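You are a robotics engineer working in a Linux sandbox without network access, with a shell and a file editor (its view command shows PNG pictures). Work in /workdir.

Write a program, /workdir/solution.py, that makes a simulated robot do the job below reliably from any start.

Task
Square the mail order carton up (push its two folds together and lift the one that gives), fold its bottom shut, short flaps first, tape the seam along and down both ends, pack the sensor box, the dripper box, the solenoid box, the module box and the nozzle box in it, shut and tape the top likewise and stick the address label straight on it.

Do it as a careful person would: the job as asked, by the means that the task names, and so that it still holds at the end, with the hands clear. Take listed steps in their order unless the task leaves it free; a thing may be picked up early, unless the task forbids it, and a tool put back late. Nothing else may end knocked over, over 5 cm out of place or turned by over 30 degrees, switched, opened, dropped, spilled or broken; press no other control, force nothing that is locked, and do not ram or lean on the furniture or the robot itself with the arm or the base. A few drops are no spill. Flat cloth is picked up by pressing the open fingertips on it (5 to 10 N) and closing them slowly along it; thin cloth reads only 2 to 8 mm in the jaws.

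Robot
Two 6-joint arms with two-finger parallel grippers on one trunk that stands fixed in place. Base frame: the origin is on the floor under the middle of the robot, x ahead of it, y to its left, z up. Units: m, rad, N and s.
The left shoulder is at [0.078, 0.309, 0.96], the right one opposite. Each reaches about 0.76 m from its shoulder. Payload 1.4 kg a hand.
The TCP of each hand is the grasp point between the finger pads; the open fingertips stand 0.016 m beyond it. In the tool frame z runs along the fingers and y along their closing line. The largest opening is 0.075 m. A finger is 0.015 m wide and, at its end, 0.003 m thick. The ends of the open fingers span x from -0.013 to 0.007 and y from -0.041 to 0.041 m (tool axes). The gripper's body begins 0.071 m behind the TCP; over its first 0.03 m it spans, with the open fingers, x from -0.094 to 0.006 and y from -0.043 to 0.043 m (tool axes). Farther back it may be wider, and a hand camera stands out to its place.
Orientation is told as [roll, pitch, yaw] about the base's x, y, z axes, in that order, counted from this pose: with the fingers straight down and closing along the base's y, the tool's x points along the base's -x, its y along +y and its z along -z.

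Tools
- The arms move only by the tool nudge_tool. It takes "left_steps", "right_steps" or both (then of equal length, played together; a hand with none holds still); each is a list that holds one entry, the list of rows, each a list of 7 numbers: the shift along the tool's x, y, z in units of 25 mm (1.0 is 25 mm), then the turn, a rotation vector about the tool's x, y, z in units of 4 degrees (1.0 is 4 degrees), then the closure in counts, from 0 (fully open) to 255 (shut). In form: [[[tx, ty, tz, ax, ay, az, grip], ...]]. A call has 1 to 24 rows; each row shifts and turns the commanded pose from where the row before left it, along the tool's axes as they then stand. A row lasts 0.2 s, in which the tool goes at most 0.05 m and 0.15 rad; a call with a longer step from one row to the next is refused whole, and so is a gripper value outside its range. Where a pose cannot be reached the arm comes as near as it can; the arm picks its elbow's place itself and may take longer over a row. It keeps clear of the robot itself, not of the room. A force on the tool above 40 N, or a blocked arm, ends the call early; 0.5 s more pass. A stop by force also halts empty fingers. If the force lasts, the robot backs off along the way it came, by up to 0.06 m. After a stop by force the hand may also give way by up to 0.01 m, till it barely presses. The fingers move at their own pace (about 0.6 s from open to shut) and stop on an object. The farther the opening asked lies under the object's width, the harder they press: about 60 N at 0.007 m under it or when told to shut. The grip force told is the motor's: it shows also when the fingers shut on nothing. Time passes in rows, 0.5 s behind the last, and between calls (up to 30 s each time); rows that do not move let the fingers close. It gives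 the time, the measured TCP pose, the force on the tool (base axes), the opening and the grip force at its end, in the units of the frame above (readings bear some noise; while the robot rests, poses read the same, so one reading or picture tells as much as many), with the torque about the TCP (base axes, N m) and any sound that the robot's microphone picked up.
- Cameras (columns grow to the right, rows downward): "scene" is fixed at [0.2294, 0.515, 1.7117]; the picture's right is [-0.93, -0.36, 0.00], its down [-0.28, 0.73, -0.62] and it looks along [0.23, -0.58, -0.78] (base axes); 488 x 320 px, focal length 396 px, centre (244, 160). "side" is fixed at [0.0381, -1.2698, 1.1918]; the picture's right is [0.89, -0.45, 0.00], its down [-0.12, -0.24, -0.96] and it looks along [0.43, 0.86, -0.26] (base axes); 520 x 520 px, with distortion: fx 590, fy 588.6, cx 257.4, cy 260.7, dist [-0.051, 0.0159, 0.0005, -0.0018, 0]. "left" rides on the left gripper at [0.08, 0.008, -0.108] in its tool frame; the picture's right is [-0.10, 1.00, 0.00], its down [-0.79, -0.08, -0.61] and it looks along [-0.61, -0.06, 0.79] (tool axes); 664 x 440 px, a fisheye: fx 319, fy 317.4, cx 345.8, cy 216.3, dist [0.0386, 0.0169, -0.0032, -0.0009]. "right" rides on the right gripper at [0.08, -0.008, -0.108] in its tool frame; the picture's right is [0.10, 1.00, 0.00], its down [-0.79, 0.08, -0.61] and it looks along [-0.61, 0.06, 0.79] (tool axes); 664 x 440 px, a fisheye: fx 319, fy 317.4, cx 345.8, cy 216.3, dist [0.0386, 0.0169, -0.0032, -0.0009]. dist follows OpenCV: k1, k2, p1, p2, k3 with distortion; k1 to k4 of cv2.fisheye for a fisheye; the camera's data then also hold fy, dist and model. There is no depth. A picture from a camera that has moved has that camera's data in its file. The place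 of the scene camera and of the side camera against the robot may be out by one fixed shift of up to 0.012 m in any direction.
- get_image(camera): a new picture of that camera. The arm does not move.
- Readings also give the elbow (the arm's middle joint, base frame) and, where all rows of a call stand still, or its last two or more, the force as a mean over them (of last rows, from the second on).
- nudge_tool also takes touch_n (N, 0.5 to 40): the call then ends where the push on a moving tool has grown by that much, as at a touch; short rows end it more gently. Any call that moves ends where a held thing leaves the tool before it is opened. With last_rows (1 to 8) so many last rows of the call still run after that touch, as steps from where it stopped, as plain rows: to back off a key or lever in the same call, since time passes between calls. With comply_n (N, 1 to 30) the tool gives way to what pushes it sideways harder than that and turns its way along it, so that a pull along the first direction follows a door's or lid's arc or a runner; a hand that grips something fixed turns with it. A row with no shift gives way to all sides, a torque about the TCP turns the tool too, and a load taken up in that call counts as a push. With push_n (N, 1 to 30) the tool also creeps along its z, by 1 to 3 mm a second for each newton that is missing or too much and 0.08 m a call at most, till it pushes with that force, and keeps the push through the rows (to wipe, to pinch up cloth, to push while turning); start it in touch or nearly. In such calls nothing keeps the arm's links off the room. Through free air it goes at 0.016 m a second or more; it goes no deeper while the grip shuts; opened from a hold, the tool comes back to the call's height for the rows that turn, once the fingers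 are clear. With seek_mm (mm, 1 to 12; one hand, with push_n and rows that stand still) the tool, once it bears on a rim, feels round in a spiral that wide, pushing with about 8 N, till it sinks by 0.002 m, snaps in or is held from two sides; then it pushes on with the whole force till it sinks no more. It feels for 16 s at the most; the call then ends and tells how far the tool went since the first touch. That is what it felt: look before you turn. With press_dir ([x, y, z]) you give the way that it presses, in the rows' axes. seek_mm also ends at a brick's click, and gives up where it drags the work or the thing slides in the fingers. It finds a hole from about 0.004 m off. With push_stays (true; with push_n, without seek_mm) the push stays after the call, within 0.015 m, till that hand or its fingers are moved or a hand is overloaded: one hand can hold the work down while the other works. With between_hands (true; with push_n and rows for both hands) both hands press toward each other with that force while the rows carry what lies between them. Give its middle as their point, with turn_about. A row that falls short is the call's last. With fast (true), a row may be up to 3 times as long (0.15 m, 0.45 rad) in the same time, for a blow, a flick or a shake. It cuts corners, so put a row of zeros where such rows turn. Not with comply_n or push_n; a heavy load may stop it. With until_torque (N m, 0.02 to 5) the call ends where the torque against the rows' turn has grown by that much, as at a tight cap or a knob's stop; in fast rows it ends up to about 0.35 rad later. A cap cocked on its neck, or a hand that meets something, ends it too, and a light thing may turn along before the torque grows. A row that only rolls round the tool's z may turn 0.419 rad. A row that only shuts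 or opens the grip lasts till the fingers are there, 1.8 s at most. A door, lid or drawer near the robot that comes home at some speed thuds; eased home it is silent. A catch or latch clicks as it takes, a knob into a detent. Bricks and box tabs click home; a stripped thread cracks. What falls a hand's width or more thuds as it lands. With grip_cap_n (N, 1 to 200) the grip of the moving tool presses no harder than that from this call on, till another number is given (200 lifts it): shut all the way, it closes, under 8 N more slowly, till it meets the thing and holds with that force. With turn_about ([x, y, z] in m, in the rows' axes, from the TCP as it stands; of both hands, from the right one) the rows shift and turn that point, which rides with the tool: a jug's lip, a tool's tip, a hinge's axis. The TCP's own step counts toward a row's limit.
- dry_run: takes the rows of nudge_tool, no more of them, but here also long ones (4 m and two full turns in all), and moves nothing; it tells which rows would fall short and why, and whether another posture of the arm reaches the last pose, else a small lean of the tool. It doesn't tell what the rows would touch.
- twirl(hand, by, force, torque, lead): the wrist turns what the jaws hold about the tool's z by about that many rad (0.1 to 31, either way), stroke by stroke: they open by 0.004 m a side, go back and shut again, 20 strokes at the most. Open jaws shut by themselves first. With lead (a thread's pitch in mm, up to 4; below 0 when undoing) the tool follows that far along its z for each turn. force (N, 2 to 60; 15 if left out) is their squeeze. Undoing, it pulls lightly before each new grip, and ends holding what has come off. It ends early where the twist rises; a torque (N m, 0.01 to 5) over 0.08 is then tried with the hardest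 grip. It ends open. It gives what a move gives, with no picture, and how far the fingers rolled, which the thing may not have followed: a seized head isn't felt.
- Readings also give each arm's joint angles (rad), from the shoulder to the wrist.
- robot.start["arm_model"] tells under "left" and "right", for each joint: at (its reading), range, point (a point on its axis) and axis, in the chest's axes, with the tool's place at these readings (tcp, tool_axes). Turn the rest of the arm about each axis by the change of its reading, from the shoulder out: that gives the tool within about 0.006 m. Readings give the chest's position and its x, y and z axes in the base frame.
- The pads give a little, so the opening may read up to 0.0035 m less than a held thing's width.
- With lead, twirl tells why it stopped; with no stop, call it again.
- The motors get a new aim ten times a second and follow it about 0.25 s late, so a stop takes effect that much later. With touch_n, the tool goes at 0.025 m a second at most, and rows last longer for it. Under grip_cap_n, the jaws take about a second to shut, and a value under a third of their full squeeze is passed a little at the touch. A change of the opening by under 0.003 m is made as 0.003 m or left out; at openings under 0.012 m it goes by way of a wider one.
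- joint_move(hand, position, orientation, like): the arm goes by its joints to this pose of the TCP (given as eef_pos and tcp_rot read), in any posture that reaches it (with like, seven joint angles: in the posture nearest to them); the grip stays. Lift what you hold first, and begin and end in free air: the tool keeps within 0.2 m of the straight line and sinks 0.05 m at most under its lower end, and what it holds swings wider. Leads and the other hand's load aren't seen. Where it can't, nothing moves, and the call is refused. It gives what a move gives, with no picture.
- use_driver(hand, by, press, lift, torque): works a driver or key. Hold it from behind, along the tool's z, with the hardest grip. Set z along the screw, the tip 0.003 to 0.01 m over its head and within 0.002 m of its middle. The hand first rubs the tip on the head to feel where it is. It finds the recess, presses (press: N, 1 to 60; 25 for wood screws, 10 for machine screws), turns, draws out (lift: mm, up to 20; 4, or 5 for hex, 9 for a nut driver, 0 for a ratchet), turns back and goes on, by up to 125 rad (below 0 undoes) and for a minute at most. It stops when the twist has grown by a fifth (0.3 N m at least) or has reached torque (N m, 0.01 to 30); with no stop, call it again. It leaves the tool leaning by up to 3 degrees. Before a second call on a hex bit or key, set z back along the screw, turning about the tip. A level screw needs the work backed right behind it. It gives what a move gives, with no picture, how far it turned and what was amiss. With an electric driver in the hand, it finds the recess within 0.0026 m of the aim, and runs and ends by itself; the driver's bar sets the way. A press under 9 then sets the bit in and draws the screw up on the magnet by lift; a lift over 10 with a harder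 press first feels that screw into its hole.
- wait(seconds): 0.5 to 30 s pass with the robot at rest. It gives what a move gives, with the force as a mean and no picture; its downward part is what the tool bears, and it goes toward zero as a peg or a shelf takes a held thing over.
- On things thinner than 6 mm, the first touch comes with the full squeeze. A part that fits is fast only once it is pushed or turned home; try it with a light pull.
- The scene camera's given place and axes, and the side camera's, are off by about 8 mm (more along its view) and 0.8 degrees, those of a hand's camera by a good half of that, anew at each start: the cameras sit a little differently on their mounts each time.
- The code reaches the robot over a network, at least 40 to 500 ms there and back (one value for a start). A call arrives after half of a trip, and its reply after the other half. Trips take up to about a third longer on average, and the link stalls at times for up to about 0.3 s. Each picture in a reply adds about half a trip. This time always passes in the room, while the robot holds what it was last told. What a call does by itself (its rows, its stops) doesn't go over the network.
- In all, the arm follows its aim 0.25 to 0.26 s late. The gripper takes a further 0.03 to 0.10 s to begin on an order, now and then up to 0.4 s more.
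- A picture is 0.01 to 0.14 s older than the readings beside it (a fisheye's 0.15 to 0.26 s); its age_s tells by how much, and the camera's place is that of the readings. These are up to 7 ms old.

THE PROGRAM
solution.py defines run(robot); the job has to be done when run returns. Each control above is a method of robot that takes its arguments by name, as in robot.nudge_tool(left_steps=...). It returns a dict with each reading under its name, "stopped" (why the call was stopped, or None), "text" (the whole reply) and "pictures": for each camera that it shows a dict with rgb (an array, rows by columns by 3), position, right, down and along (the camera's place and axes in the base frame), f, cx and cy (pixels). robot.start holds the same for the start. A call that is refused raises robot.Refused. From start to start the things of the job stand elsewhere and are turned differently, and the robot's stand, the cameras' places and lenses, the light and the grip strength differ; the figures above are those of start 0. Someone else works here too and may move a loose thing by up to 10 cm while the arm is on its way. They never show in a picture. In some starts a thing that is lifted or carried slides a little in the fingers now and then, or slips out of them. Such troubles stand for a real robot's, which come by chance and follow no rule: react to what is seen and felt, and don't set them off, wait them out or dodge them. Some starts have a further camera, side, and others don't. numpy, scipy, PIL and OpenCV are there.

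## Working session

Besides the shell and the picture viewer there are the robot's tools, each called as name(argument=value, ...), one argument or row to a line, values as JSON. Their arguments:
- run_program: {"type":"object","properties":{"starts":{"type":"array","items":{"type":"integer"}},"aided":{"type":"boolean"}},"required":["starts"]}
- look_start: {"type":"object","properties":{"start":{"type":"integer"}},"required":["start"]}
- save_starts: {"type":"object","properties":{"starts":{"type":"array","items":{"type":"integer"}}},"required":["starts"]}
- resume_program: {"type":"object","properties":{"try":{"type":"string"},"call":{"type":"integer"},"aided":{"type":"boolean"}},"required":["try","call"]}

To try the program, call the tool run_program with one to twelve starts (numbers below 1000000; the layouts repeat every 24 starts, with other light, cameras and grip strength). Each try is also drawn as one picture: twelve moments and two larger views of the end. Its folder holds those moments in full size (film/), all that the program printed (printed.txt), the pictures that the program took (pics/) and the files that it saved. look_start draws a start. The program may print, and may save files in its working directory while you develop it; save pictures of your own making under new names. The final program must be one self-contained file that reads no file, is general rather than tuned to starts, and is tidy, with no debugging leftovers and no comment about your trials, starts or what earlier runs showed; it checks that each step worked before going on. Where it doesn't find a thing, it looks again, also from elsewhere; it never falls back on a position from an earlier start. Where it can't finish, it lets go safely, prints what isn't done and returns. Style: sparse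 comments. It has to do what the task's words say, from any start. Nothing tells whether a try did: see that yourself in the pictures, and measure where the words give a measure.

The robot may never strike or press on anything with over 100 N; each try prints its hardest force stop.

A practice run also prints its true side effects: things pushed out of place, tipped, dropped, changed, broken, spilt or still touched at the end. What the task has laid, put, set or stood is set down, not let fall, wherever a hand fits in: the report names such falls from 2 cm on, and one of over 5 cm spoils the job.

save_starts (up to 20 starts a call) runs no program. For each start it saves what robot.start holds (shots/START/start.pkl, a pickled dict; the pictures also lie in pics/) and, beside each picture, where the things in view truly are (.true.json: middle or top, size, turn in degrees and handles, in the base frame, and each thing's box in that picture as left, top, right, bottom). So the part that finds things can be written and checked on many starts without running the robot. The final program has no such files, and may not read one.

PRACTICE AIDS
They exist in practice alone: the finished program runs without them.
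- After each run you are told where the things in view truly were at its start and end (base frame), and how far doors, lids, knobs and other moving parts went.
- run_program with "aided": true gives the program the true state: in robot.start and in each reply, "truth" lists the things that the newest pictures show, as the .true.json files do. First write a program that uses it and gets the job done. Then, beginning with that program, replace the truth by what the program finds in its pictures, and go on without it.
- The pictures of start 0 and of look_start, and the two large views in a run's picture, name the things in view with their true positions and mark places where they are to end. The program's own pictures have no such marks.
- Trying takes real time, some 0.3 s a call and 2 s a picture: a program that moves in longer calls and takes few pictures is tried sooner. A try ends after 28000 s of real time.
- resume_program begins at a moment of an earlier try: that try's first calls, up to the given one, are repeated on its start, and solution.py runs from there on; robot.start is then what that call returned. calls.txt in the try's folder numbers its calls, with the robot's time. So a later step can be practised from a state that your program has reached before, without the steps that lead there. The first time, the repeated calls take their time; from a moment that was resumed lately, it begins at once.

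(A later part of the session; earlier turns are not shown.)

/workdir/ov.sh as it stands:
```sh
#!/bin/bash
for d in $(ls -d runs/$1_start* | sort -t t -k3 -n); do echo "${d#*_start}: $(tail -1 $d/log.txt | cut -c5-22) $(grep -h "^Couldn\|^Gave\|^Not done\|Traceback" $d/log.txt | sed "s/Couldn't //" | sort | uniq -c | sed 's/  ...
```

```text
truly, at the start (base frame, m): mail order carton middle [0.413, -0.217, 0.742], turned -93.0 degrees; sensor box middle [0.492, 0.099, 0.76], turned 93.0 degrees; mail order carton inside top [0.368, -0.215, 0.828], turned -93.0 degrees; dripper box middle [0.392, 0.008, 0.757], turned -41.0 degrees; solenoid box middle [0.289, 0.132, 0.76], turned 84.0 degrees; module box middle [0.296, 0.054, 0.756], turned -22.0 degrees; nozzle box middle [0.405, 0.176, 0.755], turned -32.0 degrees; address label middle [0.605, 0.045, 0.815], turned -90.0 degrees; mail order carton left bottom flap middle [0.325, -0.178, 0.749], turned to 0.0 degrees (shut 90.0, open 0.0); mail order carton front bottom flap middle [0.319, -0.212, 0.742], turned to 0.0 degrees (shut 90.0, open 0.0); mail order carton left wall middle [0.415, -0.182, 0.749], turned to 2.0 degrees (shut 90.0, open 0.0); mail order carton back bottom flap middle [0.31, -0.382, 0.752], turned to 0.0 degrees (shut 90.0, open 0.0); mail order carton left top flap middle [0.504, -0.187, 0.749], turned to 0.0 degrees (shut 90.0, open 0.0); mail order carton back wall middle [0.404, -0.387, 0.752], turned to 178.0 degrees (shut 90.0, open 0.0); mail order carton front top flap middle [0.507, -0.222, 0.742], turned to 0.0 degrees (shut 90.0, open 0.0); mail order carton right bottom flap middle [0.313, -0.417, 0.745], turned to -0.0 degrees (shut 90.0, open 0.0)
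truly, at the end (base frame, m): mail order carton middle [0.503, -0.077, 0.792], turned -21.0 degrees; sensor box middle [0.53, -0.216, 0.767], turned -19.0 degrees; mail order carton inside top [0.472, -0.158, 0.748], turned -21.0 degrees; dripper box middle [0.524, -0.212, 0.805], turned -20.0 degrees; solenoid box middle [0.557, -0.155, 0.799], turned 158.0 degrees; module box middle [0.566, -0.156, 0.763], turned -22.0 degrees; nozzle box middle [0.486, -0.129, 0.758], turned -23.0 degrees; address label middle [0.469, -0.186, 0.845], turned -109.0 degrees
truly, parts that move: mail order carton left bottom flap turns from 90 (shut) to 0 (open) degrees: 0 at the start, 0 to 149.5 on the way, 89.7 at the end; mail order carton front bottom flap turns from 90 (shut) to 0 (open) degrees: 0 at the start, -0.3 to 90.3 on the way, 90 at the end; mail order carton left wall turns from 90 (shut) to 0 (open) degrees: 2 at the start, 2 to 135 on the way, 90.4 at the end; mail order carton back bottom flap turns from 90 (shut) to 0 (open) degrees: 0 at the start, -2.5 to 90.3 on the way, 90 at the end; mail order carton left top flap turns from 90 (shut) to 0 (open) degrees: 0 at the start, 0 to 149.6 on the way, 89.9 at the end; mail order carton back wall turns from 90 (shut) to 0 (open) degrees: 178 at the start, 45 to 178 on the way, 89.6 at the end; mail order carton front top flap turns from 90 (shut) to 0 (open) degrees: 0 at the start, -0.3 to 90.3 on the way, 90.2 at the end; mail order carton right bottom flap turns from 90 (shut) to 0 (open) degrees: -0 at the start, -0 to 133.7 on the way, 89.7 at the end

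start 164: the program ran to its end; ended at 1798 s after 962 calls; force stops 0; side effects: none; picture: runs/111_start164/film.png
truly, at the start (base frame, m): mail order carton middle [0.485, -0.218, 0.742], turned -89.0 degrees; sensor box middle [0.668, 0.179, 0.76], turned -156.0 degrees; mail order carton inside top [0.441, -0.219, 0.828], turned -89.0 degrees; dripper box middle [0.503, -0.02, 0.757], turned -173.0 degrees; solenoid box middle [0.513, 0.19, 0.76], turned 114.0 degrees; module box middle [0.615, 0.036, 0.756], turned -59.0 degrees; nozzle box middle [0.468, 0.082, 0.755], turned -12.0 degrees; address label middle [0.737, 0.06, 0.815], turned -94.0 degrees; mail order carton left bottom flap middle [0.394, -0.185, 0.749], turned to 0.0 degrees (shut 90.0, open 0.0); mail order carton front bottom flap middle [0.391, -0.22, 0.742], turned to 0.0 degrees (shut 90.0, open 0.0); mail order carton left wall middle [0.484, -0.182, 0.749], turned to 2.0 degrees (shut 90.0, open 0.0); mail order carton back bottom flap middle [0.396, -0.39, 0.752], turned to 0.0 degrees (shut 90.0, open 0.0); mail order carton right bottom flap middle [0.4, -0.425, 0.745], turned to -0.0 degrees (shut 90.0, open 0.0); mail order carton back wall middle [0.489, -0.387, 0.752], turned to 178.0 degrees (shut 90.0, open 0.0); mail order carton left top flap middle [0.574, -0.18, 0.749], turned to 0.0 degrees (shut 90.0, open 0.0); mail order carton front top flap middle [0.579, -0.215, 0.742], turned to 0.0 degrees (shut 90.0, open 0.0)
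truly, at the end (base frame, m): mail order carton middle [0.518, -0.079, 0.792], turned -33.0 degrees; sensor box middle [0.51, -0.214, 0.767], turned 145.0 degrees; mail order carton inside top [0.471, -0.152, 0.748], turned -33.0 degrees; dripper box middle [0.521, -0.221, 0.805], turned 145.0 degrees; solenoid box middle [0.557, -0.168, 0.799], turned 145.0 degrees; module box middle [0.564, -0.171, 0.763], turned -35.0 degrees; nozzle box middle [0.491, -0.127, 0.759], turned -33.0 degrees; address label middle [0.457, -0.187, 0.845], turned -123.0 degrees; mail order carton back wall middle [0.422, -0.224, 0.792], turned to 89.7 degrees (shut 90.0, open 0.0); mail order carton back top flap middle [0.446, -0.188, 0.843], turned to 90.2 degrees (shut 90.0, open 0.0); mail order carton right top flap middle [0.536, -0.195, 0.839], turned to 89.9 degrees (shut 90.0, open 0.0); mail order carton left top flap middle [0.404, -0.108, 0.839], turned to 90.7 degrees (shut 90.0, open 0.0); mail order carton back bottom flap middle [0.446, -0.188, 0.742], turned to 90.0 degrees (shut 90.0, open 0.0); mail order carton right wall middle [0.572, -0.219, 0.792], turned to 90.3 degrees (shut 90.0, open 0.0); mail order carton left wall middle [0.369, -0.084, 0.792], turned to 90.3 degrees (shut 90.0, open 0.0); mail order carton front top flap middle [0.495, -0.115, 0.843], turned to 90.2 degrees (shut 90.0, open 0.0)
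truly, parts that move: mail order carton left bottom flap turns from 90 (shut) to 0 (open) degrees: 0 at the start, 0 to 151.5 on the way, 89.7 at the end; mail order carton front bottom flap turns from 90 (shut) to 0 (open) degrees: 0 at the start, -2.8 to 90.3 on the way, 90 at the end; mail order carton left wall turns from 90 (shut) to 0 (open) degrees: 2 at the start, 2 to 135 on the way, 90.3 at the end; mail order carton back bottom flap turns from 90 (shut) to 0 (open) degrees: 0 at the start, -2.5 to 90.3 on the way, 90 at the end; mail order carton right bottom flap turns from 90 (shut) to 0 (open) degrees: -0 at the start, -0 to 144.1 on the way, 89.7 at the end; mail order carton back wall turns from 90 (shut) to 0 (open) degrees: 178 at the start, 45 to 178 on the way, 89.7 at the end; mail order carton left top flap turns from 90 (shut) to 0 (open) degrees: 0 at the start, 0 to 152.2 on the way, 90.7 at the end; mail order carton front top flap turns from 90 (shut) to 0 (open) degrees: 0 at the start, -0.5 to 90.3 on the way, 90.2 at the end

start 165: the program ran to its end; ended at 1895 s after 951 calls; force stops 0; side effects: none; picture: runs/111_start165/film.png
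truly, at the start (base frame, m): mail order carton middle [0.505, -0.225, 0.742], turned -82.0 degrees; sensor box middle [0.581, -0.017, 0.76], turned 136.0 degrees; mail order carton inside top [0.461, -0.231, 0.828], turned -82.0 degrees; dripper box middle [0.478, 0.028, 0.757], turned -122.0 degrees; solenoid box middle [0.408, 0.195, 0.76], turned 45.0 degrees; module box middle [0.386, -0.059, 0.756], turned 149.0 degrees; nozzle box middle [0.574, 0.182, 0.755], turned 130.0 degrees; address label middle [0.698, 0.026, 0.815], turned -89.0 degrees; mail order carton left bottom flap middle [0.411, -0.203, 0.749], turned to 0.0 degrees (shut 90.0, open 0.0); mail order carton front bottom flap middle [0.412, -0.238, 0.742], turned to 0.0 degrees (shut 90.0, open 0.0); mail order carton left wall middle [0.5, -0.19, 0.749], turned to 2.0 degrees (shut 90.0, open 0.0); mail order carton back bottom flap middle [0.436, -0.407, 0.752], turned to 0.0 degrees (shut 90.0, open 0.0); mail order carton right bottom flap middle [0.445, -0.441, 0.745], turned to -0.0 degrees (shut 90.0, open 0.0); mail order carton back wall middle [0.529, -0.393, 0.752], turned to 178.0 degrees (shut 90.0, open 0.0); mail order carton left top flap middle [0.589, -0.177, 0.749], turned to 0.0 degrees (shut 90.0, open 0.0); mail order carton front top flap middle [0.598, -0.212, 0.742], turned to 0.0 degrees (shut 90.0, open 0.0)
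truly, at the end (base frame, m): mail order carton middle [0.511, -0.068, 0.792], turned -28.0 degrees; sensor box middle [0.512, -0.203, 0.767], turned 150.0 degrees; mail order carton inside top [0.47, -0.145, 0.748], turned -28.0 degrees; dripper box middle [0.516, -0.203, 0.805], turned 150.0 degrees; solenoid box middle [0.552, -0.146, 0.799], turned -30.0 degrees; module box middle [0.565, -0.156, 0.763], turned 150.0 degrees; nozzle box middle [0.486, -0.117, 0.758], turned 152.0 degrees; address label middle [0.464, -0.175, 0.845], turned -116.0 degrees; mail order carton back wall middle [0.428, -0.221, 0.792], turned to 89.7 degrees (shut 90.0, open 0.0)
truly, parts that move: mail order carton left bottom flap turns from 90 (shut) to 0 (open) degrees: 0 at the start, -0.9 to 151.4 on the way, 89.7 at the end; mail order carton front bottom flap turns from 90 (shut) to 0 (open) degrees: 0 at the start, -2.4 to 90.3 on the way, 90 at the end; mail order carton left wall turns from 90 (shut) to 0 (open) degrees: 2 at the start, 2 to 135 on the way, 90.3 at the end; mail order carton back bottom flap turns from 90 (shut) to 0 (open) degrees: 0 at the start, -2.5 to 90.3 on the way, 90 at the end; mail order carton right bottom flap turns from 90 (shut) to 0 (open) degrees: -0 at the start, -0 to 141.9 on the way, 89.7 at the end; mail order carton back wall turns from 90 (shut) to 0 (open) degrees: 178 at the start, 45 to 178 on the way, 89.7 at the end; mail order carton left top flap turns from 90 (shut) to 0 (open) degrees: 0 at the start, -0.2 to 164.6 on the way, 98.8 at the end; mail order carton front top flap turns from 90 (shut) to 0 (open) degrees: 0 at the start, -0.9 to 90.3 on the way, 90.2 at the end

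start 166: the program ran to its end; ended at 1811 s after 990 calls; force stops 0; side effects: none; picture: runs/111_start166/film.png
truly, at the start (base frame, m): mail order carton middle [0.497, -0.266, 0.742], turned -83.0 degrees; sensor box middle [0.388, 0.049, 0.76], turned -180.0 degrees; mail order carton inside top [0.452, -0.272, 0.828], turned -83.0 degrees; dripper box middle [0.478, 0.036, 0.757], turned 79.0 degrees; solenoid box middle [0.473, 0.162, 0.76], turned 76.0 degrees; module box middle [0.538, -0.092, 0.756], turned -154.0 degrees; nozzle box middle [0.407, -0.071, 0.755], turned 1.0 degrees; address label middle [0.705, -0.072, 0.815], turned -68.0 degrees; mail order carton left bottom flap middle [0.403, -0.243, 0.749], turned to 0.0 degrees (shut 90.0, open 0.0); mail order carton front bottom flap middle [0.404, -0.278, 0.742], turned to 0.0 degrees (shut 90.0, open 0.0); mail order carton left wall middle [0.492, -0.231, 0.749], turned to 2.0 degrees (shut 90.0, open 0.0); mail order carton back bottom flap middle [0.425, -0.447, 0.752], turned to 0.0 degrees (shut 90.0, open 0.0); mail order carton right bottom flap middle [0.434, -0.481, 0.745], turned to -0.0 degrees (shut 90.0, open 0.0); mail order carton back wall middle [0.518, -0.435, 0.752], turned to 178.0 degrees (shut 90.0, open 0.0); mail order carton left top flap middle [0.581, -0.22, 0.749], turned to 0.0 degrees (shut 90.0, open 0.0); mail order carton front top flap middle [0.59, -0.254, 0.742], turned to 0.0 degrees (shut 90.0, open 0.0)
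truly, at the end (base frame, m): mail order carton middle [0.513, -0.147, 0.792], turned -28.0 degrees; sensor box middle [0.521, -0.286, 0.767], turned 153.0 degrees; mail order carton inside top [0.471, -0.224, 0.748], turned -28.0 degrees; dripper box middle [0.519, -0.286, 0.805], turned -27.0 degrees; solenoid box middle [0.557, -0.232, 0.799], turned 152.0 degrees; module box middle [0.563, -0.236, 0.763], turned -29.0 degrees; nozzle box middle [0.492, -0.197, 0.76], turned -28.0 degrees; address label middle [0.466, -0.26, 0.845], turned -118.0 degrees; mail order carton back wall middle [0.43, -0.3, 0.792], turned to 90.1 degrees (shut 90.0, open 0.0); mail order carton back top flap middle [0.451, -0.262, 0.843], turned to 90.2 degrees (shut 90.0, open 0.0); mail order carton left top flap middle [0.402, -0.186, 0.837], turned to 92.5 degrees (shut 90.0, open 0.0); mail order carton back bottom flap middle [0.451, -0.262, 0.742], turned to 90.0 degrees (shut 90.0, open 0.0); mail order carton left wall middle [0.364, -0.166, 0.792], turned to 89.9 degrees (shut 90.0, open 0.0); mail order carton right top flap middle [0.541, -0.261, 0.839], turned to 90.0 degrees (shut 90.0, open 0.0); mail order carton left bottom flap middle [0.402, -0.186, 0.745], turned to 89.7 degrees (shut 90.0, open 0.0)
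truly, parts that move: mail order carton left bottom flap turns from 90 (shut) to 0 (open) degrees: 0 at the start, 0 to 150.8 on the way, 89.7 at the end; mail order carton front bottom flap turns from 90 (shut) to 0 (open) degrees: 0 at the start, -0.7 to 90.3 on the way, 90 at the end; mail order carton left wall turns from 90 (shut) to 0 (open) degrees: 2 at the start, 2 to 95.1 on the way, 89.9 at the end; mail order carton back bottom flap turns from 90 (shut) to 0 (open) degrees: 0 at the start, -2.5 to 90.3 on the way, 90 at the end; mail order carton right bottom flap turns from 90 (shut) to 0 (open) degrees: -0 at the start, -0 to 134.7 on the way, 89.7 at the end; mail order carton back wall turns from 90 (shut) to 0 (open) degrees: 178 at the start, 45 to 178 on the way, 90.1 at the end; mail order carton left top flap turns from 90 (shut) to 0 (open) degrees: 0 at the start, -0.5 to 154.7 on the way, 92.5 at the end; mail order carton front top flap turns from 90 (shut) to 0 (open) degrees: 0 at the start, -1.3 to 90.3 on the way, 90.2 at the end

start 167: the program ran to its end; ended at 1760 s after 974 calls; force stops 0; side effects: none; picture: runs/111_start167/film.png
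truly, at the start (base frame, m): mail order carton middle [0.37, -0.184, 0.742], turned -72.0 degrees; sensor box middle [0.532, -0.014, 0.76], turned -76.0 degrees; mail order carton inside top [0.327, -0.198, 0.828], turned -72.0 degrees; dripper box middle [0.436, 0.042, 0.757], turned -114.0 degrees; solenoid box middle [0.335, 0.169, 0.76], turned 33.0 degrees; module box middle [0.323, 0.05, 0.756], turned 47.0 degrees; nozzle box middle [0.51, 0.172, 0.755], turned 47.0 degrees; address label middle [0.646, 0.041, 0.815], turned -58.0 degrees; mail order carton left bottom flap middle [0.273, -0.179, 0.749], turned to 0.0 degrees (shut 90.0, open 0.0); mail order carton front bottom flap middle [0.28, -0.213, 0.742], turned to 0.0 degrees (shut 90.0, open 0.0); mail order carton left wall middle [0.359, -0.151, 0.749], turned to 2.0 degrees (shut 90.0, open 0.0); mail order carton back bottom flap middle [0.333, -0.375, 0.752], turned to 0.0 degrees (shut 90.0, open 0.0); mail order carton back wall middle [0.422, -0.346, 0.752], turned to 178.0 degrees (shut 90.0, open 0.0); mail order carton left top flap middle [0.444, -0.123, 0.749], turned to 0.0 degrees (shut 90.0, open 0.0); mail order carton front top flap middle [0.459, -0.156, 0.742], turned to 0.0 degrees (shut 90.0, open 0.0); mail order carton right bottom flap middle [0.347, -0.407, 0.745], turned to -0.0 degrees (shut 90.0, open 0.0)
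truly, at the end (base frame, m): mail order carton middle [0.5, -0.124, 0.792], turned -23.0 degrees; sensor box middle [0.517, -0.256, 0.767], turned -26.0 degrees; mail order carton inside top [0.465, -0.203, 0.748], turned -23.0 degrees; dripper box middle [0.513, -0.257, 0.805], turned -27.0 degrees; solenoid box middle [0.557, -0.202, 0.799], turned -27.0 degrees; module box middle [0.56, -0.205, 0.763], turned 153.0 degrees; nozzle box middle [0.483, -0.172, 0.76], turned -21.0 degrees; address label middle [0.456, -0.251, 0.845], turned -114.0 degrees; mail order carton back wall middle [0.428, -0.282, 0.792], turned to 88.8 degrees (shut 90.0, open 0.0); mail order carton back top flap middle [0.445, -0.242, 0.843], turned to 90.2 degrees (shut 90.0, open 0.0); red tape gun middle [0.465, -0.566, 0.769], turned 27.0 degrees; mail order carton left top flap middle [0.391, -0.173, 0.837], turned to 93.2 degrees (shut 90.0, open 0.0); mail order carton back bottom flap middle [0.445, -0.242, 0.742], turned to 90.0 degrees (shut 90.0, open 0.0); mail order carton left wall middle [0.352, -0.155, 0.792], turned to 91.2 degrees (shut 90.0, open 0.0); mail order carton right top flap middle [0.536, -0.233, 0.839], turned to 89.9 degrees (shut 90.0, open 0.0); mail order carton front top flap middle [0.483, -0.163, 0.843], turned to 90.2 degrees (shut 90.0, open 0.0)
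truly, parts that move: mail order carton left bottom flap turns from 90 (shut) to 0 (open) degrees: 0 at the start, 0 to 154.8 on the way, 89.7 at the end; mail order carton front bottom flap turns from 90 (shut) to 0 (open) degrees: 0 at the start, -0.8 to 90.3 on the way, 90 at the end; mail order carton left wall turns from 90 (shut) to 0 (open) degrees: 2 at the start, 2 to 109.2 on the way, 91.2 at the end; mail order carton back bottom flap turns from 90 (shut) to 0 (open) degrees: 0 at the start, -2.5 to 90.3 on the way, 90 at the end; mail order carton back wall turns from 90 (shut) to 0 (open) degrees: 178 at the start, 45 to 178 on the way, 88.8 at the end; mail order carton left top flap turns from 90 (shut) to 0 (open) degrees: 0 at the start, 0 to 156.2 on the way, 93.2 at the end; mail order carton front top flap turns from 90 (shut) to 0 (open) degrees: 0 at the start, -1.3 to 90.3 on the way, 90.2 at the end; mail order carton right bottom flap turns from 90 (shut) to 0 (open) degrees: -0 at the start, -0 to 147.6 on the way, 89.7 at the end

start 168: the program ran to its end; ended at 1704 s after 940 calls; force stops 0; side effects: none; picture: runs/111_start168/film.png
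truly, at the start (base frame, m): mail order carton middle [0.53, -0.195, 0.742], turned -90.0 degrees; sensor box middle [0.725, -0.097, 0.76], turned -152.0 degrees; mail order carton inside top [0.485, -0.195, 0.828], turned -90.0 degrees; dripper box middle [0.408, 0.034, 0.757], turned 169.0 degrees; solenoid box middle [0.668, 0.163, 0.76], turned 23.0 degrees; module box middle [0.424, 0.176, 0.756], turned -95.0 degrees; nozzle box middle [0.62, -0.018, 0.755], turned 13.0 degrees; address label middle [0.705, 0.045, 0.815], turned -90.0 degrees; mail order carton left bottom flap middle [0.44, -0.16, 0.749], turned to 0.0 degrees (shut 90.0, open 0.0); mail order carton front bottom flap middle [0.436, -0.195, 0.742], turned to 0.0 degrees (shut 90.0, open 0.0); mail order carton left wall middle [0.53, -0.16, 0.749], turned to 2.0 degrees (shut 90.0, open 0.0); mail order carton back bottom flap middle [0.436, -0.365, 0.752], turned to 0.0 degrees (shut 90.0, open 0.0); mail order carton right bottom flap middle [0.44, -0.4, 0.745], turned to -0.0 degrees (shut 90.0, open 0.0); mail order carton back wall middle [0.53, -0.365, 0.752], turned to 178.0 degrees (shut 90.0, open 0.0); mail order carton left top flap middle [0.62, -0.16, 0.749], turned to 0.0 degrees (shut 90.0, open 0.0); mail order carton front top flap middle [0.624, -0.195, 0.742], turned to 0.0 degrees (shut 90.0, open 0.0)
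truly, at the end (base frame, m): mail order carton middle [0.542, -0.062, 0.792], turned -28.0 degrees; sensor box middle [0.543, -0.198, 0.767], turned 149.0 degrees; mail order carton inside top [0.501, -0.139, 0.748], turned -28.0 degrees; dripper box middle [0.549, -0.198, 0.805], turned 149.0 degrees; solenoid box middle [0.589, -0.147, 0.799], turned 149.0 degrees; module box middle [0.593, -0.152, 0.763], turned -31.0 degrees; nozzle box middle [0.523, -0.108, 0.758], turned -29.0 degrees; address label middle [0.497, -0.168, 0.845], turned -117.0 degrees; mail order carton back wall middle [0.462, -0.216, 0.792], turned to 90.4 degrees (shut 90.0, open 0.0); mail order carton back top flap middle [0.482, -0.178, 0.843], turned to 90.2 degrees (shut 90.0, open 0.0); red tape gun middle [0.567, -0.616, 0.769], turned 10.0 degrees; mail order carton left top flap middle [0.432, -0.102, 0.836], turned to 93.6 degrees (shut 90.0, open 0.0); mail order carton back bottom flap middle [0.482, -0.178, 0.742], turned to 90.0 degrees (shut 90.0, open 0.0); mail order carton right top flap middle [0.571, -0.176, 0.839], turned to 90.0 degrees (shut 90.0, open 0.0); mail order carton left wall middle [0.394, -0.082, 0.792], turned to 89.6 degrees (shut 90.0, open 0.0); mail order carton front top flap middle [0.522, -0.1, 0.843], turned to 90.3 degrees (shut 90.0, open 0.0)
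truly, parts that move: mail order carton left bottom flap turns from 90 (shut) to 0 (open) degrees: 0 at the start, -0.4 to 151.6 on the way, 89.7 at the end; mail order carton front bottom flap turns from 90 (shut) to 0 (open) degrees: 0 at the start, -1.1 to 90.3 on the way, 90 at the end; mail order carton left wall turns from 90 (shut) to 0 (open) degrees: 2 at the start, 2 to 135 on the way, 89.6 at the end; mail order carton back bottom flap turns from 90 (shut) to 0 (open) degrees: 0 at the start, -2.4 to 90.3 on the way, 90 at the end; mail order carton right bottom flap turns from 90 (shut) to 0 (open) degrees: -0 at the start, -0 to 142.7 on the way, 89.7 at the end; mail order carton back wall turns from 90 (shut) to 0 (open) degrees: 178 at the start, 45 to 178 on the way, 90.4 at the end; mail order carton left top flap turns from 90 (shut) to 0 (open) degrees: 0 at the start, 0 to 157.6 on the way, 93.6 at the end; mail order carton front top flap turns from 90 (shut) to 0 (open) degrees: 0 at the start, -0.5 to 90.3 on the way, 90.3 at the end

start 169: the program ran to its end; ended at 1658 s after 902 calls; force stops 0; side effects: none; picture: runs/111_start169/film.png
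truly, at the start (base frame, m): mail order carton middle [0.48, -0.203, 0.742], turned -85.0 degrees; sensor box middle [0.508, 0.08, 0.76], turned 154.0 degrees; mail order carton inside top [0.435, -0.207, 0.828], turned -85.0 degrees; dripper box middle [0.369, 0.018, 0.757], turned 35.0 degrees; solenoid box middle [0.466, -0.02, 0.76], turned -9.0 degrees; module box middle [0.463, 0.249, 0.756], turned 141.0 degrees; nozzle box middle [0.623, 0.074, 0.755], turned 87.0 degrees; address label middle [0.678, -0.041, 0.815], turned -84.0 degrees; mail order carton left bottom flap middle [0.387, -0.175, 0.749], turned to 0.0 degrees (shut 90.0, open 0.0); mail order carton front bottom flap middle [0.386, -0.211, 0.742], turned to 0.0 degrees (shut 90.0, open 0.0); mail order carton left wall middle [0.477, -0.168, 0.749], turned to 2.0 degrees (shut 90.0, open 0.0); mail order carton back bottom flap middle [0.4, -0.38, 0.752], turned to 0.0 degrees (shut 90.0, open 0.0); mail order carton right bottom flap middle [0.406, -0.415, 0.745], turned to -0.0 degrees (shut 90.0, open 0.0); mail order carton back wall middle [0.493, -0.373, 0.752], turned to 178.0 degrees (shut 90.0, open 0.0); mail order carton left top flap middle [0.567, -0.161, 0.749], turned to 0.0 degrees (shut 90.0, open 0.0); mail order carton front top flap middle [0.573, -0.196, 0.742], turned to 0.0 degrees (shut 90.0, open 0.0)
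truly, at the end (base frame, m): mail order carton middle [0.539, -0.084, 0.792], turned -26.0 degrees; sensor box middle [0.549, -0.221, 0.767], turned 154.0 degrees; mail order carton inside top [0.501, -0.162, 0.748], turned -26.0 degrees; dripper box middle [0.546, -0.22, 0.805], turned -28.0 degrees; solenoid box middle [0.585, -0.165, 0.799], turned -27.0 degrees; module box middle [0.594, -0.172, 0.763], turned 153.0 degrees; nozzle box middle [0.515, -0.132, 0.758], turned -27.0 degrees; address label middle [0.498, -0.198, 0.845], turned -115.0 degrees
truly, parts that move: mail order carton left bottom flap turns from 90 (shut) to 0 (open) degrees: 0 at the start, 0 to 151 on the way, 89.7 at the end; mail order carton front bottom flap turns from 90 (shut) to 0 (open) degrees: 0 at the start, -2.7 to 90.3 on the way, 90 at the end; mail order carton left wall turns from 90 (shut) to 0 (open) degrees: 2 at the start, 2 to 135 on the way, 89.8 at the end; mail order carton back bottom flap turns from 90 (shut) to 0 (open) degrees: 0 at the start, -2.6 to 90.3 on the way, 90 at the end; mail order carton right bottom flap turns from 90 (shut) to 0 (open) degrees: -0 at the start, -0 to 141.7 on the way, 89.7 at the end; mail order carton back wall turns from 90 (shut) to 0 (open) degrees: 178 at the start, 45 to 178 on the way, 90.2 at the end; mail order carton left top flap turns from 90 (shut) to 0 (open) degrees: 0 at the start, 0 to 155.5 on the way, 93 at the end; mail order carton front top flap turns from 90 (shut) to 0 (open) degrees: 0 at the start, -0.5 to 90.3 on the way, 90.2 at the end

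start 170: the program ran to its end; ended at 2138 s after 1021 calls; force stops 0; side effects: none; picture: runs/111_start170/film.png
truly, at the start (base frame, m): mail order carton middle [0.502, -0.171, 0.742], turned -82.0 degrees; sensor box middle [0.518, 0.106, 0.76], turned -34.0 degrees; mail order carton inside top [0.458, -0.177, 0.828], turned -82.0 degrees; dripper box middle [0.407, 0.024, 0.757], turned 102.0 degrees; solenoid box middle [0.608, 0.254, 0.76], turned -133.0 degrees; module box middle [0.487, 0.246, 0.756], turned -49.0 degrees; nozzle box middle [0.711, -0.067, 0.755], turned 90.0 degrees; address label middle [0.7, 0.104, 0.815], turned -76.0 degrees; mail order carton left bottom flap middle [0.408, -0.148, 0.749], turned to 0.0 degrees (shut 90.0, open 0.0); mail order carton front bottom flap middle [0.409, -0.183, 0.742], turned to 0.0 degrees (shut 90.0, open 0.0); mail order carton left wall middle [0.497, -0.136, 0.749], turned to 2.0 degrees (shut 90.0, open 0.0); mail order carton back bottom flap middle [0.431, -0.352, 0.752], turned to 0.0 degrees (shut 90.0, open 0.0); mail order carton right bottom flap middle [0.44, -0.386, 0.745], turned to -0.0 degrees (shut 90.0, open 0.0); mail order carton left top flap middle [0.586, -0.124, 0.749], turned to 0.0 degrees (shut 90.0, open 0.0); mail order carton back wall middle [0.524, -0.339, 0.752], turned to 178.0 degrees (shut 90.0, open 0.0); mail order carton front top flap middle [0.595, -0.159, 0.742], turned to 0.0 degrees (shut 90.0, open 0.0)
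truly, at the end (base frame, m): mail order carton middle [0.538, -0.083, 0.792], turned -29.0 degrees; sensor box middle [0.542, -0.219, 0.767], turned -32.0 degrees; mail order carton inside top [0.496, -0.159, 0.748], turned -29.0 degrees; dripper box middle [0.546, -0.223, 0.805], turned 148.0 degrees; solenoid box middle [0.585, -0.166, 0.799], turned 148.0 degrees; module box middle [0.591, -0.17, 0.763], turned -31.0 degrees; nozzle box middle [0.517, -0.13, 0.763], turned 155.0 degrees; address label middle [0.486, -0.198, 0.845], turned -120.0 degrees
truly, parts that move: mail order carton left bottom flap turns from 90 (shut) to 0 (open) degrees: 0 at the start, 0 to 150.5 on the way, 89.7 at the end; mail order carton front bottom flap turns from 90 (shut) to 0 (open) degrees: 0 at the start, -2 to 90.3 on the way, 90 at the end; mail order carton left wall turns from 90 (shut) to 0 (open) degrees: 2 at the start, 2 to 135 on the way, 90.4 at the end; mail order carton back bottom flap turns from 90 (shut) to 0 (open) degrees: 0 at the start, -2.7 to 90.3 on the way, 90 at the end; mail order carton right bottom flap turns from 90 (shut) to 0 (open) degrees: -0 at the start, -0 to 139.6 on the way, 89.7 at the end; mail order carton left top flap turns from 90 (shut) to 0 (open) degrees: 0 at the start, -0.6 to 157.1 on the way, 94.3 at the end; mail order carton back wall turns from 90 (shut) to 0 (open) degrees: 178 at the start, 45 to 178 on the way, 89.6 at the end; mail order carton front top flap turns from 90 (shut) to 0 (open) degrees: 0 at the start, -0.8 to 90.3 on the way, 90.2 at the end

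start 171: the program ran to its end; ended at 2331 s after 1099 calls; force stops 0; side effects: none; picture: runs/111_start171/film.png
truly, at the start (base frame, m): mail order carton middle [0.53, -0.245, 0.742], turned -90.0 degrees; sensor box middle [0.587, 0.0, 0.76], turned -88.0 degrees; mail order carton inside top [0.485, -0.245, 0.828], turned -90.0 degrees; dripper box middle [0.639, 0.126, 0.757], turned -41.0 degrees; solenoid box middle [0.43, 0.147, 0.76], turned -106.0 degrees; module box middle [0.412, -0.013, 0.756], turned 79.0 degrees; nozzle box middle [0.539, 0.147, 0.755], turned 47.0 degrees; address label middle [0.705, -0.005, 0.815], turned -90.0 degrees; mail order carton left bottom flap middle [0.44, -0.21, 0.749], turned to 0.0 degrees (shut 90.0, open 0.0); mail order carton front bottom flap middle [0.436, -0.245, 0.742], turned to 0.0 degrees (shut 90.0, open 0.0); mail order carton left wall middle [0.53, -0.21, 0.749], turned to 2.0 degrees (shut 90.0, open 0.0); mail order carton back bottom flap middle [0.436, -0.415, 0.752], turned to 0.0 degrees (shut 90.0, open 0.0); mail order carton right bottom flap middle [0.44, -0.45, 0.745], turned to -0.0 degrees (shut 90.0, open 0.0); mail order carton back wall middle [0.53, -0.415, 0.752], turned to 178.0 degrees (shut 90.0, open 0.0); mail order carton left top flap middle [0.62, -0.21, 0.749], turned to 0.0 degrees (shut 90.0, open 0.0); mail order carton front top flap middle [0.624, -0.245, 0.742], turned to 0.0 degrees (shut 90.0, open 0.0)
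truly, at the end (base frame, m): mail order carton middle [0.504, -0.061, 0.792], turned -29.0 degrees; sensor box middle [0.505, -0.198, 0.767], turned -31.0 degrees; mail order carton inside top [0.461, -0.137, 0.748], turned -29.0 degrees; dripper box middle [0.508, -0.198, 0.805], turned -31.0 degrees; solenoid box middle [0.547, -0.143, 0.799], turned -34.0 degrees; module box middle [0.555, -0.151, 0.763], turned 148.0 degrees; nozzle box middle [0.48, -0.107, 0.758], turned -29.0 degrees; address label middle [0.447, -0.171, 0.845], turned -119.0 degrees; mail order carton back wall middle [0.418, -0.213, 0.792], turned to 89.7 degrees (shut 90.0, open 0.0); mail order carton back top flap middle [0.439, -0.175, 0.843], turned to 90.2 degrees (shut 90.0, open 0.0); mail order carton left top flap middle [0.392, -0.099, 0.839], turned to 90.4 degrees (shut 90.0, open 0.0); mail order carton back bottom flap middle [0.439, -0.175, 0.742], turned to 90.0 degrees (shut 90.0, open 0.0); mail order carton right top flap middle [0.53, -0.175, 0.839], turned to 90.0 degrees (shut 90.0, open 0.0); mail order carton left wall middle [0.354, -0.078, 0.792], turned to 90.3 degrees (shut 90.0, open 0.0); mail order carton right wall middle [0.567, -0.196, 0.792], turned to 90.3 degrees (shut 90.0, open 0.0); mail order carton front top flap middle [0.483, -0.099, 0.843], turned to 90.3 degrees (shut 90.0, open 0.0)
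truly, parts that move: mail order carton left bottom flap turns from 90 (shut) to 0 (open) degrees: 0 at the start, 0 to 154.9 on the way, 89.7 at the end; mail order carton front bottom flap turns from 90 (shut) to 0 (open) degrees: 0 at the start, -2.2 to 90.4 on the way, 90 at the end; mail order carton left wall turns from 90 (shut) to 0 (open) degrees: 2 at the start, 2 to 135 on the way, 90.3 at the end; mail order carton back bottom flap turns from 90 (shut) to 0 (open) degrees: 0 at the start, -2.5 to 90.4 on the way, 90 at the end; mail order carton right bottom flap turns from 90 (shut) to 0 (open) degrees: -0 at the start, -0 to 145 on the way, 89.7 at the end; mail order carton back wall turns from 90 (shut) to 0 (open) degrees: 178 at the start, 45 to 178 on the way, 89.7 at the end; mail order carton left top flap turns from 90 (shut) to 0 (open) degrees: 0 at the start, -0.9 to 150.9 on the way, 90.4 at the end; mail order carton front top flap turns from 90 (shut) to 0 (open) degrees: 0 at the start, -1.5 to 90.3 on the way, 90.3 at the end
```

```bash
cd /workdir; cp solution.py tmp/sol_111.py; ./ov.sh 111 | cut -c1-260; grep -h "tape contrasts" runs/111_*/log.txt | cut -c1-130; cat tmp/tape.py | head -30
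```

```text
160: t 1754 cpu 62 tape  1 pack the module box: the module isn't where it was;
161: t 1740 cpu 57 tape 
162: t 1828 cpu 59 tape  1 tape the bottom: a move was stopped;
163: t 1937 cpu 63 tape  1 make room: a move was stopped; 1 slide the carton to close the top: a move was stopped;
164: t 1798 cpu 58 tape 
165: t 1895 cpu 61 tape  1 pack the module box: the module isn't where it was; 1 square the carton up: the fold doesn't give;
166: t 1811 cpu 62 tape  1 tape the bottom: the tape gun has slipped off the top;
167: t 1760 cpu 64 tape 
168: t 1704 cpu 57 tape 
169: t 1658 cpu 57 tape 
170: t 2138 cpu 76 tape  1 make room: the nozzle isn't found; 1 pack the dripper box: the carton isn't where it was; 1 pack the nozzle box: the nozzle isn't where it was;
171: t 2331 cpu 67 tape  1 find the things on the table: the board isn't found; 1 square the carton up: the left fingertips have missed the lower layer; 1 tape the bottom: a move was stopped; 1 tape the bottom: the tape gun has slipped off the top;
tape contrasts [0.17 0.16 0.15 0.64 0.6  0.57 0.67 0.65 0.64 0.63 0.64 0.58 0.58 0.53 0.5  0.52]
tape contrasts [0.11 0.1  0.09 0.69 0.67 0.66 0.66 0.64 0.6  0.6  0.6  0.6  0.57 0.56 0.51 0.55]
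tape contrasts [0.22 0.2  0.2  0.64 0.65 0.63 0.66 0.62 0.61 0.6  0.63 0.61 0.58 0.54 0.6  0.61]
tape contrasts [0.15 0.13 0.12 0.71 0.69 0.66 0.63 0.64 0.65 0.63 0.62 0.6  0.59 0.6  0.62 0.62]
tape contrasts [0.17 0.15 0.14 0.65 0.62 0.58 0.64 0.62 0.59 0.55 0.51 0.46 0.43 0.44 0.48 0.52]
tape contrasts [0.13 0.12 0.11 0.59 0.57 0.56 0.66 0.68 0.65 0.61 0.55 0.49 0.45 0.46 0.49 0.56]
tape contrasts [0.14 0.13 0.13 0.64 0.64 0.57 0.65 0.67 0.65 0.6  0.53 0.54 0.54 0.55 0.55 0.57]
tape contrasts [0.15 0.14 0.14 0.76 0.71 0.71 0.51 0.53 0.54 0.55 0.57 0.59 0.59 0.57 0.55 0.55]
tape contrasts [0.24 0.22 0.22 0.8  0.73 0.72 0.51 0.65 0.59 0.58 0.63 0.61 0.58 0.6  0.56 0.55]
tape contrasts [0.19 0.17 0.15 0.6  0.58 0.55 0.69 0.69 0.69 0.69 0.67 0.51 0.53 0.53 0.52 0.51]
tape contrasts [0.23 0.21 0.2  0.63 0.61 0.57 0.63 0.62 0.58 0.54 0.48 0.44 0.44 0.46 0.49 0.55]
tape contrasts [0.14 0.17 0.16 0.68 0.66 0.64 0.64 0.62 0.57 0.51 0.45 0.42 0.44 0.48 0.53 0.56]
tape contrasts [0.22 0.19 0.17 0.67 0.68 0.66 0.65 0.63 0.58 0.53 0.49 0.43 0.44 0.49 0.56 0.61]
tape contrasts [0.13 0.14 0.15 0.57 0.55 0.53 0.68 0.65 0.59 0.51 0.45 0.43 0.42 0.49 0.54 0.59]
tape contrasts [0.19 0.16 0.14 0.64 0.66 0.62 0.69 0.65 0.63 0.61 0.6  0.55 0.52 0.52 0.51 0.46]
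tape contrasts [0.14 0.12 0.11 0.65 0.59 0.53 0.6  0.58 0.62 0.64 0.61 0.57 0.54 0.48 0.46 0.48]
tape contrasts [0.22 0.2  0.19 0.73 0.7  0.71 0.63 0.57 0.54 0.55 0.56 0.57 0.56 0.57 0.62 0.62]
tape contrasts [0.11 0.1  0.1  0.69 0.63 0.57 0.54 0.49 0.53 0.56 0.59 0.57 0.56 0.49 0.42 0.28]
tape contrasts [0.24 0.23 0.22 0.62 0.61 0.55 0.61 0.57 0.52 0.52 0.56 0.56 0.58 0.58 0.55 0.55]
tape contrasts [0.15 0.12 0.11 0.58 0.54 0.52 0.56 0.51 0.5  0.54 0.56 0.58 0.58 0.6  0.59 0.59]
tape contrasts [0.19 0.17 0.15 0.68 0.64 0.62 0.67 0.66 0.63 0.6  0.56 0.53 0.52 0.52 0.51 0.52]
tape contrasts [0.14 0.13 0.12 0.65 0.59 0.58 0.55 0.5  0.5  0.51 0.55 0.55 0.58 0.61 0.59 0.56]
tape contrasts [0.2  0.18 0.16 0.64 0.7  0.71 0.57 0.64 0.58 0.6  0.59 0.59 0.57 0.53 0.54 0.52]
tape contrasts [0.1  0.1  0.1  0.62 0.57 0.59 0.56 0.65 0.6  0.62 0.62 0.6  0.55 0.54 0.49 0.51]
import sys; sys.path.insert(0,'/workdir/tmp')
from vis import *
from builtins import print
def seam(c):
    M=c.middle; yaw=wrap(math.atan2(M[1,1],M[0,1])-2.1,math.pi)+2.1
    return pose([*M[:2,3],M[2,3]+HIGH_LONG+CARD/2],rz(yaw))
def unrolled(sh,c,res=0.001):
    S=seam(c); end=LONG/2+CARD; s,y=np.meshgrid(np.arange(-end-0.09,end+0.09,res),np.arange(-0.05,0.05,res))
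    P=apply(S,np.stack([np.clip(s,-end,end),y,-np.maximum(np.abs(s)-end,0)],-1)); n=np.where((np.abs(s)>end)[...,None],np.sign(s)[...,None]*S[:3,0],EZ)
    face=(unit(sh.T[:3,3]-P)*n).sum(-1); uv=sh.project(P)
    return sh.sample(sh.rgb,uv)*(face>0.15)[...,None],sh.sample(sh.tone,uv),face
if __name__=='__main__':
    run=int(sys.argv[1]); ims=[]
    for s in map(int,sys.argv[2:]):
        L=[d for d in logged(run,s) if d['tag']=='tape ends']
        for k in range(0,len(L),3):
            for d in L[k:k+2]:
                im=unrolled(shot_of(d),Carton(*d['carton']))[0].astype(np.uint8); im=np.clip(im*1.3,0,255).astype(np.uint8); cv2.putText(im,'%d:%d'%(s,d['n']),(2,12),0,0.4,(255,255,255)); ims.append(im)
    sheet(ims,2,'tmp/o.png',150)
```

```bash
cd /workdir && sed -i "s/sheet(ims,2,'tmp\/o.png',150)/sheet(ims,4,'tmp\/o.png',80)/" tmp/tape.py && python3 tmp/tape.py 111 162 165 166 171; grep -B6 -A12 "slipped off" runs/111_start166/log.txt | cut -c1-200; grep -B5 "slipped off" runs/111_start171/log.txt | cut -c1-200; grep -h "^stopped" runs/111_*/log.txt | cut -c1-120
```

```text
      roll [-132.  -11.  -10.] (0, 0) -> [-132.    0.  -16.] [0.  0.  0.5]
      roll [-132.   11.  -10.] (0, 0) -> [-131.   -2.    4.] [0. 1. 1.]
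      roll [-115.   11.  -10.] (0, 0) -> [-116.   -2.   11.] [0.  0.5 0. ]
      [435] heard: rip
      roll [-115.   11.  -10.] (0, -8) -> [-119.   -1.    7.] [ 0.5  1.  -6.5]
      roll [-100.   11.  -10.] (0, -8) -> [-133.   21.  -23.] [ 4.   0.  -1.5]
Couldn't tape the bottom: the tape gun has slipped off the top
[436 778s] == look things over
      [437] heard: snap
  [442] see 0.96 up0 0.410 -0.110 yaw -44 sh 91 fl [ 88  90  87 141] [0 0 0 0]
[443 786s] == lay the tape gun down
  [453] gun 0.63 [ 0.415 -0.7  ]
[453 805s] == slide the carton round
wall left 1.0 -29.999999999999996 59.99999999999999 0.013928203230275524
wall right -1.0 0.0 45.0 0.007348776148419934
  [460] confirm 0.91 up0 0.410 -0.110 yaw -44 sh 90 fl [ 88  90  88 141] [0 0 0 0]
  [473] see 0.92 up0 0.424 -0.110 yaw -35 sh 90 fl [ 88  90  88 141] [0 0 0 0]
[473 840s] == tape the bottom
  [481] gun 0.69 [ 0.415 -0.7  ]
      roll [-133.   11.  -10.] (0, 0) -> [-134.   -1.   12.] [ 0.  -0.5 -0.5]
      roll [-116.   11.  -10.] (0, 0) -> [-117.    1.   14.] [-0.5 -1.  -0.5]
      [487] heard: rip
      roll [-116.   11.  -10.] (0, -8) -> [-119.   -1.   11.] [ 0.  -0.5 -8.5]
      roll [-101.   11.  -10.] (0, -8) -> [-132.   19.  -19.] [ 3.  -0.5 -2.5]
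Couldn't tape the bottom: the tape gun has slipped off the top
stopped: stopped in row 5 (right hand): the held thing left the tool; the commanded pose is now the measured one [] [('r
stopped: stopped in row 5 (left hand): the held thing left the tool; the commanded pose is now the measured one [] [('le
stopped: None ['left hand out of reach, approached as far as the arm can: row 7 (row 7: joint 4 at its end (1 is at the 
stopped: None ['right hand out of reach, approached as far as the arm can: row 5 (row 5: the arm would meet the other ar
```

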